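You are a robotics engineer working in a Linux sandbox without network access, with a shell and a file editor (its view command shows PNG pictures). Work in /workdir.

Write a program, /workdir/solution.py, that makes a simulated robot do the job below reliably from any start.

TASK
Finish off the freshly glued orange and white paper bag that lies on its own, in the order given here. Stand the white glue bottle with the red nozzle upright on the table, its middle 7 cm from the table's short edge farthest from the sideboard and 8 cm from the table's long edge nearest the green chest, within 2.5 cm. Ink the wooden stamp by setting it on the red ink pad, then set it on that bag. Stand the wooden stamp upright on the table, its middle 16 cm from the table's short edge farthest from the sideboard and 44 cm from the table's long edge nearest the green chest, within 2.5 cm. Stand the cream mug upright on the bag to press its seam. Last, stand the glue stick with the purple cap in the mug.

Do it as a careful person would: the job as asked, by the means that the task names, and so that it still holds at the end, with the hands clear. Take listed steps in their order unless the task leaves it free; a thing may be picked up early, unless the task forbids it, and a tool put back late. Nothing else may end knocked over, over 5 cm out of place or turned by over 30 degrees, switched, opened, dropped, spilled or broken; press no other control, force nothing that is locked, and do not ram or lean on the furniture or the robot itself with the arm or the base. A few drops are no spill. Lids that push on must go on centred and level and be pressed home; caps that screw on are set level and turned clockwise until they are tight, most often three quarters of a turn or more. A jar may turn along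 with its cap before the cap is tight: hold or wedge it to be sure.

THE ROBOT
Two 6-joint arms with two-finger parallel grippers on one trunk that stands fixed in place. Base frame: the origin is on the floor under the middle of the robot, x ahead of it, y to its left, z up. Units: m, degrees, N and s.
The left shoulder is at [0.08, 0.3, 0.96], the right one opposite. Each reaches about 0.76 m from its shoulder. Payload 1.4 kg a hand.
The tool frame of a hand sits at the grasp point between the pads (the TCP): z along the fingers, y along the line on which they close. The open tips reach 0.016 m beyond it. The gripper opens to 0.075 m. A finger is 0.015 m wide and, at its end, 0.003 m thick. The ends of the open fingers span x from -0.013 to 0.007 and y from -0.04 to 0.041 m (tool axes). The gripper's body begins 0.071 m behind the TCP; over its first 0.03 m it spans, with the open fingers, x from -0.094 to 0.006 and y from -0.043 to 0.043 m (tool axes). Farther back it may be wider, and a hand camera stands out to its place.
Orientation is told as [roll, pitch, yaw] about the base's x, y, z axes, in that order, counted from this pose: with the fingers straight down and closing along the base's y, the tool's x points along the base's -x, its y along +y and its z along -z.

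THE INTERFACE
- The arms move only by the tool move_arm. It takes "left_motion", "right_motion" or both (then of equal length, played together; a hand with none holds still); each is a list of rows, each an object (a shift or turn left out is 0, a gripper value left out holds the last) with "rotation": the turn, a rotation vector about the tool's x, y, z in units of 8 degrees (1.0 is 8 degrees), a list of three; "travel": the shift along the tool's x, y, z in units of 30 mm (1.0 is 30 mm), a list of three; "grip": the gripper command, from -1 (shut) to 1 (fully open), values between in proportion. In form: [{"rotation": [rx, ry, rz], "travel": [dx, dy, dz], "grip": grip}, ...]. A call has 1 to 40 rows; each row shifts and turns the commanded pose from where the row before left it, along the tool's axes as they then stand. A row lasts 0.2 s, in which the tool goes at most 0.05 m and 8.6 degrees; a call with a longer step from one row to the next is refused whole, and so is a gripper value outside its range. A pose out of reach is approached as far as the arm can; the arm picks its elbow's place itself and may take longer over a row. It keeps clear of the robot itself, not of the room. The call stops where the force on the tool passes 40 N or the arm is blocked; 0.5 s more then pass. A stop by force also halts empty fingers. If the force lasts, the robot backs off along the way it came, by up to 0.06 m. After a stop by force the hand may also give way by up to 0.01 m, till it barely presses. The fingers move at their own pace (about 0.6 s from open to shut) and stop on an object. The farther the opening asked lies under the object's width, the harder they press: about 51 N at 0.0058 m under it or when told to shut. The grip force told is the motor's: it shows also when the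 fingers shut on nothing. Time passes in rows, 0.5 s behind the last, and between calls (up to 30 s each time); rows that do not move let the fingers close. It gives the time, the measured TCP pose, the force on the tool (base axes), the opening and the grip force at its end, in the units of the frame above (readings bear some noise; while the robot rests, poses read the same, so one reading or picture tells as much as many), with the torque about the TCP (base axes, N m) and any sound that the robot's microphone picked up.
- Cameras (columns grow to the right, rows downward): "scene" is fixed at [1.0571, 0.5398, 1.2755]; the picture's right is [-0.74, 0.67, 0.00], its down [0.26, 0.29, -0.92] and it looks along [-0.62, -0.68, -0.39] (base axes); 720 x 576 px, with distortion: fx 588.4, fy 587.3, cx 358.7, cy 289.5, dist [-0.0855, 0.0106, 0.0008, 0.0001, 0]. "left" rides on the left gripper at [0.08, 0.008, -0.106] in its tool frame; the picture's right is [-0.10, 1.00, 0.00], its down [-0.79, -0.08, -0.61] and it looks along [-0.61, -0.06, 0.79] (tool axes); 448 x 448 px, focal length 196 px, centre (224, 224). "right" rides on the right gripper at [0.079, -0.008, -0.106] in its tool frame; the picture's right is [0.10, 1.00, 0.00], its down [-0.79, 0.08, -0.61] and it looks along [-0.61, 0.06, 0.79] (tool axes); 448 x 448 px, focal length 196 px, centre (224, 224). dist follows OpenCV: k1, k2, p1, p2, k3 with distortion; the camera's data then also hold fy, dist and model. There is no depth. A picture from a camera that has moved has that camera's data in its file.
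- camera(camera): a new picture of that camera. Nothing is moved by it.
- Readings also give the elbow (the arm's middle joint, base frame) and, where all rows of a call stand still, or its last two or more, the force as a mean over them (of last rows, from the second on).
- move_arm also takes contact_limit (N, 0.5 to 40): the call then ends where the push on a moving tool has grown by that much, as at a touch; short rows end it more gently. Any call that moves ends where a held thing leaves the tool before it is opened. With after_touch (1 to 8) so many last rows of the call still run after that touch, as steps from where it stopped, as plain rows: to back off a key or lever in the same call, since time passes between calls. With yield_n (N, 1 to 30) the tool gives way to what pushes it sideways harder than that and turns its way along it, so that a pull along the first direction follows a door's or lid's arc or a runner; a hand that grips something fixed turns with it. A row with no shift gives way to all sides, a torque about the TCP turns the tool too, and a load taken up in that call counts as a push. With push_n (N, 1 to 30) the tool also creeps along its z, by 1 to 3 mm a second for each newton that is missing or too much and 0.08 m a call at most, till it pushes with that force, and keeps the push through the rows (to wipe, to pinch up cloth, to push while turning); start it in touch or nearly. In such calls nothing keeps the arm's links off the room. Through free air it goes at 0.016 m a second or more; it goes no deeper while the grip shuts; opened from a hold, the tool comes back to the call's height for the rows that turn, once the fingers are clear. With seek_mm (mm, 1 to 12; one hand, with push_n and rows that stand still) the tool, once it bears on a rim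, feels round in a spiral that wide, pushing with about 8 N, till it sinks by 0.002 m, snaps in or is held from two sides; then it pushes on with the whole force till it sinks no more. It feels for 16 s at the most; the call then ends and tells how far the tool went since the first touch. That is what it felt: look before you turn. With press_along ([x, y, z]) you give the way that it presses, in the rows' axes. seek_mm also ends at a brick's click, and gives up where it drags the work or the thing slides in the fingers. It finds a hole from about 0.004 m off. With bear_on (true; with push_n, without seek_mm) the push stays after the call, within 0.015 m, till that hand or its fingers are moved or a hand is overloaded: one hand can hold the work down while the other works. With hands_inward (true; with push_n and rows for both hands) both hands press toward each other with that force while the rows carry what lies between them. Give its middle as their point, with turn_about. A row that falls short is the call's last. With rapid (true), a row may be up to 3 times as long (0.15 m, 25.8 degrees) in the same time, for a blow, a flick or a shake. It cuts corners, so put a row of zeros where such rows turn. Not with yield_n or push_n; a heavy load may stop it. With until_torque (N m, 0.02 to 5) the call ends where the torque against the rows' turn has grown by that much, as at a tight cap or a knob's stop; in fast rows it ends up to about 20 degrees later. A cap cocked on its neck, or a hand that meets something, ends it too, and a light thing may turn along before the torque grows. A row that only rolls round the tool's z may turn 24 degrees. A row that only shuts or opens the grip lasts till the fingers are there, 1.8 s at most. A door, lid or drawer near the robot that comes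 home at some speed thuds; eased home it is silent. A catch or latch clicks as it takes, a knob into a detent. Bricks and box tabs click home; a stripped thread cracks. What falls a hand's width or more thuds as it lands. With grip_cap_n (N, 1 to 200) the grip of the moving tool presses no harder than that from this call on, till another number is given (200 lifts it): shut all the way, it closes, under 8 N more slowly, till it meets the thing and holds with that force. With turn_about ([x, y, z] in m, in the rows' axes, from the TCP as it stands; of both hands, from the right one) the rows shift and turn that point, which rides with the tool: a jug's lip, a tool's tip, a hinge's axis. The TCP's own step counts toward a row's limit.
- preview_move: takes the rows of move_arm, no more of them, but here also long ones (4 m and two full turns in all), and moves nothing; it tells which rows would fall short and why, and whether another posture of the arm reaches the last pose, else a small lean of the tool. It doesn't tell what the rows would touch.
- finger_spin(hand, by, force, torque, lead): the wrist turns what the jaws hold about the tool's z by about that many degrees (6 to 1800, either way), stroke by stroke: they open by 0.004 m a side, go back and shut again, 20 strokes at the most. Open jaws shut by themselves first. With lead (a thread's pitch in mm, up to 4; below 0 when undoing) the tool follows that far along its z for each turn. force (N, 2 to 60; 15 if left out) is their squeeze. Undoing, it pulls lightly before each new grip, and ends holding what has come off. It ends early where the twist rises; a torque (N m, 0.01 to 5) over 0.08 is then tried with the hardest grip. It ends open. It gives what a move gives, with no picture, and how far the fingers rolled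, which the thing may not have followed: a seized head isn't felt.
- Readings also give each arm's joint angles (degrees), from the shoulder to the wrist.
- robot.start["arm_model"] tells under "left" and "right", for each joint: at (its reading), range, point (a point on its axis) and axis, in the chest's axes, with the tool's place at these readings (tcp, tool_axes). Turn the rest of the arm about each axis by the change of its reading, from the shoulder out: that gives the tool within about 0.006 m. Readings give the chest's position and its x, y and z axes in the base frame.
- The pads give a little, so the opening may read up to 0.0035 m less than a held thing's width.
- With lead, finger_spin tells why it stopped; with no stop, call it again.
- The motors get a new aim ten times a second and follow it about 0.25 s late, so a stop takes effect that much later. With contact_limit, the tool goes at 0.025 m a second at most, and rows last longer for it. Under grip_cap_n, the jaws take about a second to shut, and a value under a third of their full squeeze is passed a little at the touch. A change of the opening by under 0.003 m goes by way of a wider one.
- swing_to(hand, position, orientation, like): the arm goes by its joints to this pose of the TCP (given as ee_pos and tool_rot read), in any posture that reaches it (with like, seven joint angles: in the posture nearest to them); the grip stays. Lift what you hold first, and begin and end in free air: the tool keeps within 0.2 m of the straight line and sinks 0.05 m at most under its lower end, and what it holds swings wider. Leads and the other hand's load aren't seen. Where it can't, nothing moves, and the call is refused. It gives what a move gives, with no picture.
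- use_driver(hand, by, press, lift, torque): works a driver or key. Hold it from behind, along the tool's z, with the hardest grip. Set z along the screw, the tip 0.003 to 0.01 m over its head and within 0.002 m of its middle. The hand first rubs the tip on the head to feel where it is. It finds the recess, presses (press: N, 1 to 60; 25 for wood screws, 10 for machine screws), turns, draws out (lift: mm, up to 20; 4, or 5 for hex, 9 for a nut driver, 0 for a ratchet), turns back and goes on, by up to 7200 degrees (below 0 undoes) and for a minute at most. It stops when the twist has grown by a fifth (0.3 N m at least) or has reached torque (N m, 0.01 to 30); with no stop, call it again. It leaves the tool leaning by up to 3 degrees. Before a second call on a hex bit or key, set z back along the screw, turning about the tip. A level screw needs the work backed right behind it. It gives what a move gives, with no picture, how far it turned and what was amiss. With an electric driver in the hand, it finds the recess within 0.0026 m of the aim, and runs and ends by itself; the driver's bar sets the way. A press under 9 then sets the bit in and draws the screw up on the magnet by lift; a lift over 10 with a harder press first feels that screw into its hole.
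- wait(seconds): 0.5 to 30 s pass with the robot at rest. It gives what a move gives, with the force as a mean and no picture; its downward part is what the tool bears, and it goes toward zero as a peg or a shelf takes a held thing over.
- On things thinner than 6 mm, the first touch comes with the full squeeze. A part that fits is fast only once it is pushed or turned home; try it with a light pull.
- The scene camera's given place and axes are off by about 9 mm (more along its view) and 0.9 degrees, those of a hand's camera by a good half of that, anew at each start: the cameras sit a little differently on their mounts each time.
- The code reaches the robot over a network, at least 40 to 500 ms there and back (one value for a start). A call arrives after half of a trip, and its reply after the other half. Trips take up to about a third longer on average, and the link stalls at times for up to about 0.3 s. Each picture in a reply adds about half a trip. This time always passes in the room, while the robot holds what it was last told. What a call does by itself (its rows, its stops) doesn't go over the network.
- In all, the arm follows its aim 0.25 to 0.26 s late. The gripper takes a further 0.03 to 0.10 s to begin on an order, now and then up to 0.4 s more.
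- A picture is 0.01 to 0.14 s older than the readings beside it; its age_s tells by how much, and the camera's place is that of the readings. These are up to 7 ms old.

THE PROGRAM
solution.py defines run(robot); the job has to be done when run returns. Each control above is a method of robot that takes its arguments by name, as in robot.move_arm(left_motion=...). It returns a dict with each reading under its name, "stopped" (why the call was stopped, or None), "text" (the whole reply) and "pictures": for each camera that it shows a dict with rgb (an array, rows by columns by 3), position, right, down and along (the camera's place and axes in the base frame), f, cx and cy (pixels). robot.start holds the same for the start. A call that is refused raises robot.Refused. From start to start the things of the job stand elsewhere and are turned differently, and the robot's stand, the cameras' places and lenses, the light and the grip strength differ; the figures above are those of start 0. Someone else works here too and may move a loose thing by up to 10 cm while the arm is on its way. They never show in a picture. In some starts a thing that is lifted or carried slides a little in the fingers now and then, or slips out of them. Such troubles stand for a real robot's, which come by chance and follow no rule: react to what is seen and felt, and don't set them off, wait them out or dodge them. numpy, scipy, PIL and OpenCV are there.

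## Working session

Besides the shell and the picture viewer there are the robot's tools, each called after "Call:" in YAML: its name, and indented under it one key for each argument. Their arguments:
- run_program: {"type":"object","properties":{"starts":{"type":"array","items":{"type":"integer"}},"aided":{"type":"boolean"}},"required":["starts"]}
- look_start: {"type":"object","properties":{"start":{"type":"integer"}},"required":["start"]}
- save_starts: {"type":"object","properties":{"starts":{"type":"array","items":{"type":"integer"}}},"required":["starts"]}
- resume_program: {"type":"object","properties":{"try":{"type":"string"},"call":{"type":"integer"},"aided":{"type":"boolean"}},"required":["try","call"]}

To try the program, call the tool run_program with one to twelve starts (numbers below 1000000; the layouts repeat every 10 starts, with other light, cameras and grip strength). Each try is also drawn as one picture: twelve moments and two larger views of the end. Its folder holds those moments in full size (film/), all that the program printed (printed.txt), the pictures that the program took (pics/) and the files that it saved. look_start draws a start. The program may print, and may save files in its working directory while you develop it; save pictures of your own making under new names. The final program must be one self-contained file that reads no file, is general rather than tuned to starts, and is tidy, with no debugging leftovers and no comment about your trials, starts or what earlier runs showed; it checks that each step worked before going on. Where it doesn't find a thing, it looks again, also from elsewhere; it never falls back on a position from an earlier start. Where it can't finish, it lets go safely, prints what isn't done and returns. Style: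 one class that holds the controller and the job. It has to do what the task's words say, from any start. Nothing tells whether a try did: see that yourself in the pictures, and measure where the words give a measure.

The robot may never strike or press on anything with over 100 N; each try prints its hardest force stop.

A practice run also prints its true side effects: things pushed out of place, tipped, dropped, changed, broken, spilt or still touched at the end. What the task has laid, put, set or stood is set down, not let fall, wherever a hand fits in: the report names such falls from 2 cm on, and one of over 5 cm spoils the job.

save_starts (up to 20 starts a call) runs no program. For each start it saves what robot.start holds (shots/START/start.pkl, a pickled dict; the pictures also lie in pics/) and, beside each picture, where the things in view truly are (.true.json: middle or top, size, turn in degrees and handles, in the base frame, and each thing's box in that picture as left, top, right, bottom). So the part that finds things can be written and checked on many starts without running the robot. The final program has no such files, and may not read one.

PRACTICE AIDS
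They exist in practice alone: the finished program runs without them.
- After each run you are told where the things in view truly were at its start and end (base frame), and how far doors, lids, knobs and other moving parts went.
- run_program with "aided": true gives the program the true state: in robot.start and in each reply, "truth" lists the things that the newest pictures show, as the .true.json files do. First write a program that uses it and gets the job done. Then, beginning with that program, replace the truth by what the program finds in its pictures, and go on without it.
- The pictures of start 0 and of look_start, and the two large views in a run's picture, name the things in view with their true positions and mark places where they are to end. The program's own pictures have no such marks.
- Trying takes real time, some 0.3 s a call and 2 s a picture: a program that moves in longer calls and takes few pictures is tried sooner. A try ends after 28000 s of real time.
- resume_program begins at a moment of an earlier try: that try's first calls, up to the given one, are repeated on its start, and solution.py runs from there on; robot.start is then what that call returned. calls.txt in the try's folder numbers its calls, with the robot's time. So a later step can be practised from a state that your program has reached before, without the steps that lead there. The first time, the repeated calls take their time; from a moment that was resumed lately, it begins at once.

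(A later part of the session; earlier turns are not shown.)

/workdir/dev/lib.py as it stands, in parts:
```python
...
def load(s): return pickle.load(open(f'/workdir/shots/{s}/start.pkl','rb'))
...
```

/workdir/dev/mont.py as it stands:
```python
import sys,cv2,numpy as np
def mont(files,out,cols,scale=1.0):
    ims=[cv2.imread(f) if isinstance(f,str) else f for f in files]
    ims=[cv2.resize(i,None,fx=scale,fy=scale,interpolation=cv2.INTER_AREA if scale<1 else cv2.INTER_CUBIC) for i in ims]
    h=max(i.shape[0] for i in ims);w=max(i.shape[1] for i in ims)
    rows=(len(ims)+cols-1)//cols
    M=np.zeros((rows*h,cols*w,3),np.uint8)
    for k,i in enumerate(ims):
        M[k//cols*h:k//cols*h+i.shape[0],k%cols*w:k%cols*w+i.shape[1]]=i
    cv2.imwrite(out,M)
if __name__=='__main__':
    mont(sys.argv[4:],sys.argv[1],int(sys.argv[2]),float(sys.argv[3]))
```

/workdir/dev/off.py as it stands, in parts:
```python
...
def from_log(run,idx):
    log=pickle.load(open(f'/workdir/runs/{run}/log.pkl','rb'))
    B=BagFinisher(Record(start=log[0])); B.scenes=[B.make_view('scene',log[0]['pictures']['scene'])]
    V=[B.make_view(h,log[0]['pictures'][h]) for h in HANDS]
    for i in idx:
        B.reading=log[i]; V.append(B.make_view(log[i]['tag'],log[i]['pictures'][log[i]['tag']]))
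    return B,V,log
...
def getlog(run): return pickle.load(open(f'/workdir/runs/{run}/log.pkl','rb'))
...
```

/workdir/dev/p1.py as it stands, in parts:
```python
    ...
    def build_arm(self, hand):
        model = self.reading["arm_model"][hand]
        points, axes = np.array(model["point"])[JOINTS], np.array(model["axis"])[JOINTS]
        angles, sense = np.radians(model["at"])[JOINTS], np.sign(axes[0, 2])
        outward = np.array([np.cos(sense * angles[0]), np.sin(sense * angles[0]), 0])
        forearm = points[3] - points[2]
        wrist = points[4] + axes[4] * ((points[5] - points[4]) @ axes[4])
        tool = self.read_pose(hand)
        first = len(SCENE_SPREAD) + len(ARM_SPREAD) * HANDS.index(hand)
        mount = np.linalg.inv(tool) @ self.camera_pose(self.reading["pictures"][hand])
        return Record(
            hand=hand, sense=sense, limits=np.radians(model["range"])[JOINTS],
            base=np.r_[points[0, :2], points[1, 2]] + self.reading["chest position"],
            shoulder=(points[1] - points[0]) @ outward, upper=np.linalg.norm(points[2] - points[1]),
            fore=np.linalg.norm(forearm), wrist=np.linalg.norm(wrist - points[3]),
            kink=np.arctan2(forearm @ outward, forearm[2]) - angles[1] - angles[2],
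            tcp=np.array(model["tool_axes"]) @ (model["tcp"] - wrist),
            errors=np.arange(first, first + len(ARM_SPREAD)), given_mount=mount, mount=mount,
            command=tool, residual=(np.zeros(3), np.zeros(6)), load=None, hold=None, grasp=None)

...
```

View /workdir/dev/b.png

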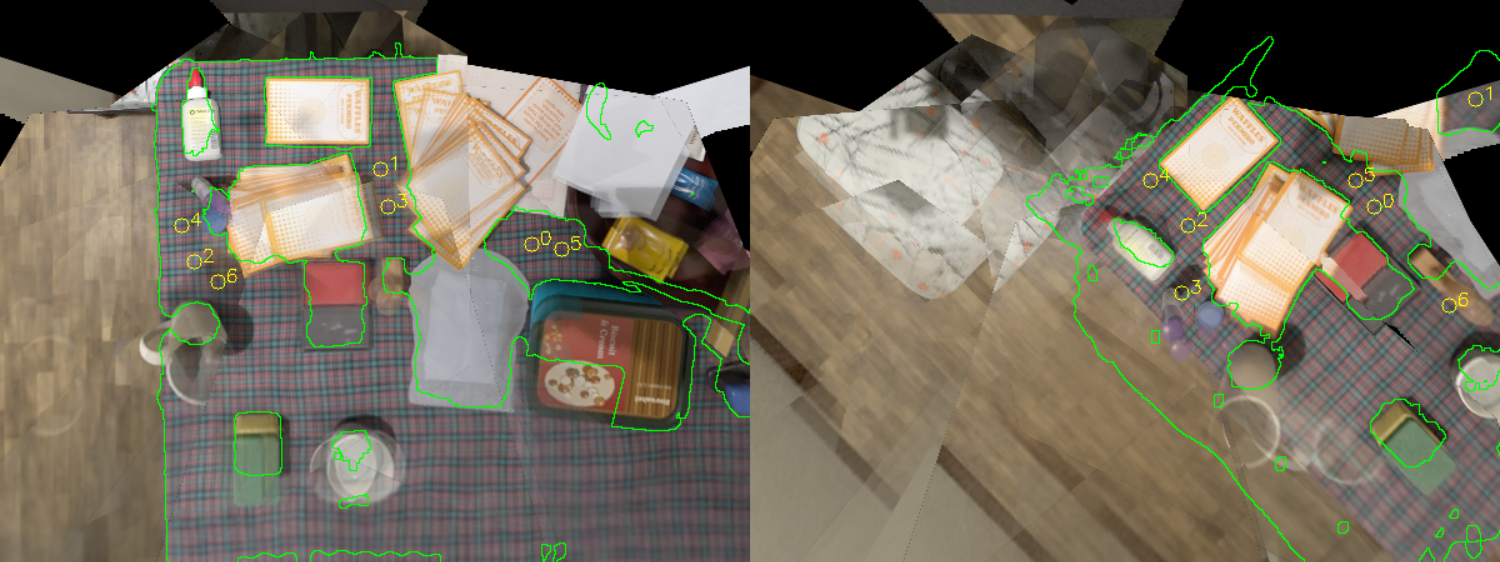

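```bash
cd /workdir; grep -rhoE ".{0,140}(commanded|out of reach|fell short|falls short).{0,160}" runs/00[234]*/printed.txt runs/00[234]*/calls.txt | sort | uniq -c | head -8; export OMP_NUM_THREADS=1; python - <<'E'
import sys; sys.path.insert(0,'/workdir/dev')
from off import *
import glob
S=set()
for f in glob.glob('/workdir/runs/00[2345]*/log.pkl'):
    log=pickle.load(open(f,'rb'))
    for e in log if isinstance(log,list) else []:
        if isinstance(e,dict):
            for k in e:
                if k not in S and k[:5] not in('left_','right'): print(f[14:-8],k,str(e[k])[:200].replace('\n',' ')) if k not in('pictures','truth','arm_model','notes','args') else 0
                S.add(k)
E
ls runs/002_start1 runs/003_start7; tail -c 900 runs/003_start7/printed.txt
```

```text
005_start4 stopped None
005_start4 t 0.0
005_start4 chest position [-0.0, -0.0, 0.96]
005_start4 chest axes [[1.0, -0.0002, 0.0], [0.0002, 1.0, 0.0], [0.0, 0.0, 1.0]]
005_start4 call start
005_start4 text 
005_start4 left joints allow a turn about the tool's z of [110.0, -120.0]
005_start4 taken 
003_start7 tag start
003_start7 extra None
runs/002_start1:
pics

runs/003_start7:
calls.txt
film
film.png
log.pkl
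pics
printed.txt
solution.py
, 0.76], 'corners': [[0.505, 0.185, 0.756], [0.371, 0.278, 0.757], [0.313, 0.193, 0.761], [0.447, 0.101, 0.761]], 'top_z': 0.762, 'own_corners': [[0.313, 0.193, 0.761], [0.447, 0.101, 0.761], [0.505, 0.185, 0.756], [0.371, 0.278, 0.757]], 'lies_open': 1.0}, {'name': 'pressed-flat bag blank', 'centre': [0.41, 0.186, 0.759], 'corners': [[0.506, 0.184, 0.755], [0.369, 0.273, 0.756], [0.313, 0.187, 0.76], [0.45, 0.098, 0.759]], 'top_z': 0.761, 'own_corners': [[0.313, 0.187, 0.76], [0.45, 0.098, 0.759], [0.506, 0.184, 0.755], [0.369, 0.273, 0.756]], 'lies_open': 1.0}, {'name': 'pressed-flat bag blank', 'centre': [0.41, 0.183, 0.758], 'corners': [[0.506, 0.187, 0.754], [0.366, 0.269, 0.755], [0.314, 0.18, 0.759], [0.454, 0.098, 0.758]], 'top_z': 0.76, 'own_corners': [[0.314, 0.18, 0.759], [0.454, 0.098, 0.758], [0.506, 0.187, 0.754], [0.366, 0.269, 0.755]], 'lies_open': 1.0}], 'pictures': {}}
```

```bash
cd /workdir; grep -v "truth" runs/003_start7/printed.txt | cut -c1-260 | grep -viE "^(left|right)_|^chest|^t:|joints allow" | head -30; grep -oE "'stopped': [^,]*," runs/003_start7/printed.txt | sort | uniq -c; export OMP_NUM_THREADS=1; python - <<'E'
import sys; sys.path.insert(0,'/workdir/dev')
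from off import *
for r in ('003_start7','004_start7','004_start16'):
    log=getlog(r); print(r,len(log),{str(e.get('stopped'))[:200] for e in log},{str(e.get('extra'))[:150] for e in log if e.get('extra') is not None and isinstance(e.get('extra'),str)})
E
cat dev/explore_tail.py | head -40
```

```text
2 /workdir/runs/003_start7
right 1.4 [ 0.36 -0.25  0.92] err [ 1.7 -0.4 -3.9] [0.2 0.2 0.3] [7.2, -1.0, 0.9] [8.1, 18.4, 0.0, 97.7, 63.9, 89.8, 7.8] None []
right 2.8 [ 0.36 -0.25  0.92] err [ 1.3 -0.3 -4.2] [0.2 0.3 0.3] [4.1, -0.7, 0.6] [8.1, 18.5, 0.0, 97.8, 64.0, 89.7, 7.8] None []
right 4.2 [ 0.36 -0.25  0.92] err [ 1.3 -0.3 -4.2] [0.2 0.3 0.3] [3.2, -0.2, 0.1] [8.1, 18.5, 0.0, 97.8, 64.0, 89.7, 7.8] None []
right 5.7 [ 0.36 -0.25  0.92] err [ 1.2 -0.3 -4.2] [0.2 0.3 0.3] [3.9, 0.0, 0.4] [8.1, 18.4, 0.0, 97.8, 64.0, 89.7, 7.8] None []
taken
right 10.0 [ 0.36 -0.25  0.86] err [0.8 0.  2.8] [ 0.3 -0.5  0.4] [-0.7, -1.4, 3.8] [8.2, 21.3, 0.0, 106.5, 51.8, 89.8, 7.8] None []
right 11.8 [ 0.33 -0.15  0.86] err [-1.7  0.1  2.2] [0.4 0.1 0.4] [-5.3, -2.8, -0.5] [25.5, 21.4, 0.0, 106.6, 52.0, 89.6, 25.2] None []
right 14.3 [ 0.33 -0.15  0.86] err [ 2.1 -0.1  1.3] [ 0.2 -0.1 -0.8] [2.1, 0.7, 0.8] [30.7, 22.7, 0.0, 104.9, 52.3, 89.9, -13.6] None []
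right 16.7 [ 0.33 -0.15  0.86] err [ 1.4  0.4 -2. ] [-0.3  0.2 -0.9] [5.0, 2.8, 0.0] [35.6, 19.7, 0.0, 110.0, 50.6, 90.1, -53.5] None []
right 19.6 [ 0.35 -0.1   0.9 ] err [-1.   0.6 -3.4] [-0.3  0.9  0.4] [2.3, 1.6, -0.3] [34.9, 12.1, 0.0, 110.1, 38.7, 91.3, 4.3] None []
right 21.8 [ 0.35 -0.1   0.9 ] err [-1.2 -0.1  1.2] [ 1.3 -3.3  0.1] [-8.2, -3.9, -1.2] [33.9, 46.1, 0.0, 63.1, 87.3, 89.4, 3.8] None []
right 24.1 [ 0.35 -0.1   0.9 ] err [-0.2 -0.4 -4.5] [ 0.8 -2.1 -0.1] [4.4, 2.5, 0.4] [22.1, 30.5, 0.0, 89.8, 61.9, 60.4, -9.1] None []
right 26.9 [ 0.35 -0.1   0.9 ] err [-1.4 -1.8  0.5] [ 2.  -2.4  0. ] [-1.0, -3.2, -1.4] [45.8, 32.8, 0.0, 84.9, 68.1, 119.1, 18.2] None []
right 29.3 [ 0.45 -0.1   0.92] err [-3.5 -0.2  0.6] [ 0.7 -2.2  0.6] [1.3, 0.9, 0.9] [28.5, 26.8, 0.0, 84.9, 48.2, 99.7, 26.3] None []
right 31.2 [ 0.55 -0.1   0.92] err [-6.5 -0.6 10.1] [ 1.1 -2.4 -0.3] [-8.5, -3.2, -0.9] [23.6, 37.4, 0.0, 69.4, 41.2, 96.9, 12.0] None []
right 33.0 [ 0.65 -0.1   0.92] err [-5.2  0.6 16. ] [ 1.5 -2.4 -0.2] [-11.8, -4.1, -1.6] [19.5, 48.6, 0.0, 56.1, 27.7, 93.0, 3.8] None []
right 34.5 [ 0.68 -0.12  0.88] err [ 0.7  1.7 22.2] [ 1.8 -3.2 -0.5] [-5.6, -1.6, 2.2] [16.4, 52.9, 0.0, 59.8, 13.8, 91.0, 1.9] None []
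right 36.3 [ 0.68 -0.2   0.94] err [-2.2  1.7  1. ] [ 1.4 -2.1  0.5] [-4.4, -1.9, -1.8] [10.8, 46.9, 0.0, 60.6, 20.7, 97.2, 7.4] None []
right 38.3 [ 0.55 -0.2   0.96] err [ 1.8 -3.9  0.4] [ 1.3 -2.8 -0.1] [7.9, 1.0, 1.2] [12.0, 31.1, 0.0, 72.5, 44.0, 95.5, 10.8] None []
right 40.3 [ 0.45 -0.1   1.  ] err [-4.  -5.6  6.3] [ 1.2 -3.3  0. ] [0.1, -0.2, 0.4] [26.1, 37.1, 0.0, 48.1, 82.3, 94.8, 25.6] None []
right 41.6 [ 0.4  -0.1   1.05] err [ 34.4  -6.  -34.4] [  1.3 -10.8  -0.2] [-3.9, -4.1, -3.6] [26.2, 38.1, 0.0, 44.3, 87.4, 93.6, 26.1] None []
right 44.0 [ 0.36 -0.25  0.92] err [ 55.1   0.  -46.8] [ 1.1 -9.9 -0.4] [4.5, 1.1, 0.4] [7.2, 22.9, 0.0, 100.8, 46.4, 90.2, 7.6] None []
right 45.8 [ 0.36 -0.25  0.92] err [ 55.   -0.2 -46.7] [ 1.1 -9.9 -0.2] [3.8, 0.7, 0.4] [7.2, 22.8, 0.0, 100.8, 46.4, 90.2, 7.4] None []
right 50.2 [ 0.36 -0.25  0.92] err [ 54.8  -0.3 -46.6] [ 1.1 -9.9 -0.3] [4.4, 1.1, -0.2] [7.2, 22.8, 0.0, 100.9, 46.4, 90.2, 7.4] None []
right 54.8 [ 0.36 -0.25  0.92] err [ 54.5  -0.2 -46.6] [ 1.1 -9.9 -0.2] [4.0, 1.2, 0.4] [7.2, 22.7, 0.0, 100.9, 46.4, 90.2, 7.4] None []
right 60.5 [ 0.25 -0.45  1.  ] err [ 40.5   0.2 -72.8] [ 1.5 -9.7 -0.5] [0.3, 1.3, -1.4] [-32.2, 3.0, 0.0, 112.6, 57.0, 83.5, -31.4] None []
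left 62.6 [0.4  0.2  0.95] err [-1.3  3.3  1.9] [-0.2 -0.5 -0.1] [-6.5, 2.7, -2.7] [14.2, 27.1, 0.0, 77.2, 75.2, 89.9, 14.1] None []
left 64.8 [0.35 0.05 0.9 ] err [-2.1  0.9  4.5] [-0.2  0.1  0.4] [-1.9, 2.4, 0.4] [40.7, 35.6, 0.0, 74.9, 69.4, 89.8, 1.0] None []
left 67.2 [0.55 0.1  0.92] err [-0.2 -0.9  4.5] [ 0.1 -0.3 -0.6] [5.9, -3.0, 2.3] [22.5, 41.2, 0.0, 63.5, 45.0, 91.2, 1.6] None []
      1 'stopped': None,
003_start7 39 {'None'} set()
004_start7 37 {'None'} set()
004_start16 37 {'None'} set()
import pickle
def run(robot):
    log=[]
    def keep(tag,r,pics):
        d={k:v for k,v in r.items() if k!='pictures'}
        d['pictures']={c:dict(p) for c,p in pics.items()}
        d['tag']=tag
        log.append(d); return r
    S={'r':keep('start',robot.start,robot.start['pictures'])}
    G={h:arm_geometry(robot.start,h) for h in('left','right')}
    def go(h,p,R,grip=None,scene=False):
        r=S['r']; q,m=ik(G[h],p,R)
        if m<0.03: print('skip',p,np.degrees(q).round()); return
        p0,Ra=np.array(r[h+'_ee_pos']),rpy(r[h+'_tool_rot']); rv=Rot.from_matrix(Ra.T@R).as_rotvec()
        n=int(max(np.linalg.norm(p-p0)/0.03,np.degrees(np.linalg.norm(rv))/7,1))+1
        rows=[]
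        for i in range(n):
            Ri=Ra@Rot.from_rotvec(rv*i/n).as_matrix()
            row={'travel':list(Ri.T@(p-p0)/n/0.03),'rotation':list(np.degrees(rv)/n/8)}
            if grip is not None: row['grip']=grip
            rows.append(row)
        r=S['r']=robot.move_arm(**{h+'_motion':rows+[{}]*(4 if grip is not None else 1)})
        e=np.array(r[h+'_ee_pos'])-p; er=np.degrees(Rot.from_matrix(rpy(r[h+'_tool_rot'])@R.T).as_rotvec())
        print(h,round(r['t'],1),p,'err',np.round(e*1000,1),np.round(er,1),r[h+'_force'],r[h+'_joint angles'],r['stopped'],r[h+'_grip_width'])
        pics=dict(robot.camera(camera=h)['pictures'])
        if scene: pics.update(robot.camera(camera='scene')['pictures'])
        keep(h,r,pics)
    for p,a in [((.36,-.25,.92),(0,0,0)),((.36,-.25,.86),(0,0,0)),((.33,-.15,.86),(0,0,0)),((.33,-.15,.86),(0,0,45)),((.33,-.15,.86),(0,0,90)),((.36,-.1,.9),(0,-20,30)),((.36,-.1,.88),(0,10,30)),((.36,-.1,.9),(30,0,30)),((.36,-.1,.9),(-30,0,30)),
        ((.45,-.1,.92),(0,-20,0)),((.55,-.1,.92),(0,-30,10)),((.65,-.1,.92),(0,-45,15)),((.68,-.12,.87),(0,-50,15)),((.70,-.12,.86),(0,-55,35)),((.68,-.2,.94),(0,-50,0)),((.66,-.25,.92),(0,-40,0)),((.55,-.2,.96),(0,-30,0)),((.5,-.25,.92),(0,-10,0)),((.45,-.1,.98),(0,-15,0)),((.45,-.15,1.1),(0,-25,0))]:
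        go('right',np.array(p),rpy(a))
    go('right',np.array([.36,-.05,.84]),rpy([0,-10,20]),scene=True)
    for g in (0,-1,1): go('right',np.array([.36,-.05,.84]),rpy([0,-10,20]),grip=g)
    go('right',np.array([.36,-.15,.95]),rpy([0,0,0]))
    go('right',np.array([.3,-.45,.95]),rpy([0,0,0]))
    for p,a in [((.4,.2,.95),(0,0,0)),((.35,.05,.9),(0,0,-40)),((.45,.0,.92),(0,-20,-30)),((.55,.05,.92),(0,-30,-20)),((.65,.05,.9),(0,-45,-20)),((.68,.05,.88),(0,-52,-20)),((.65,-.05,.92),(0,-50,-30)),((.5,-.1,.95),(0,-35,-45)),((.4,.0,.9),(0,-15,-30))]:
        go('left',np.array(p),rpy(a))
    for g in (1,0,-1,1): go('left',np.array([.33,-.02,.83]),rpy([0,-10,-30]),grip=g,scene=g==1)
    pickle.dump(log,open('log.pkl','wb'))
```

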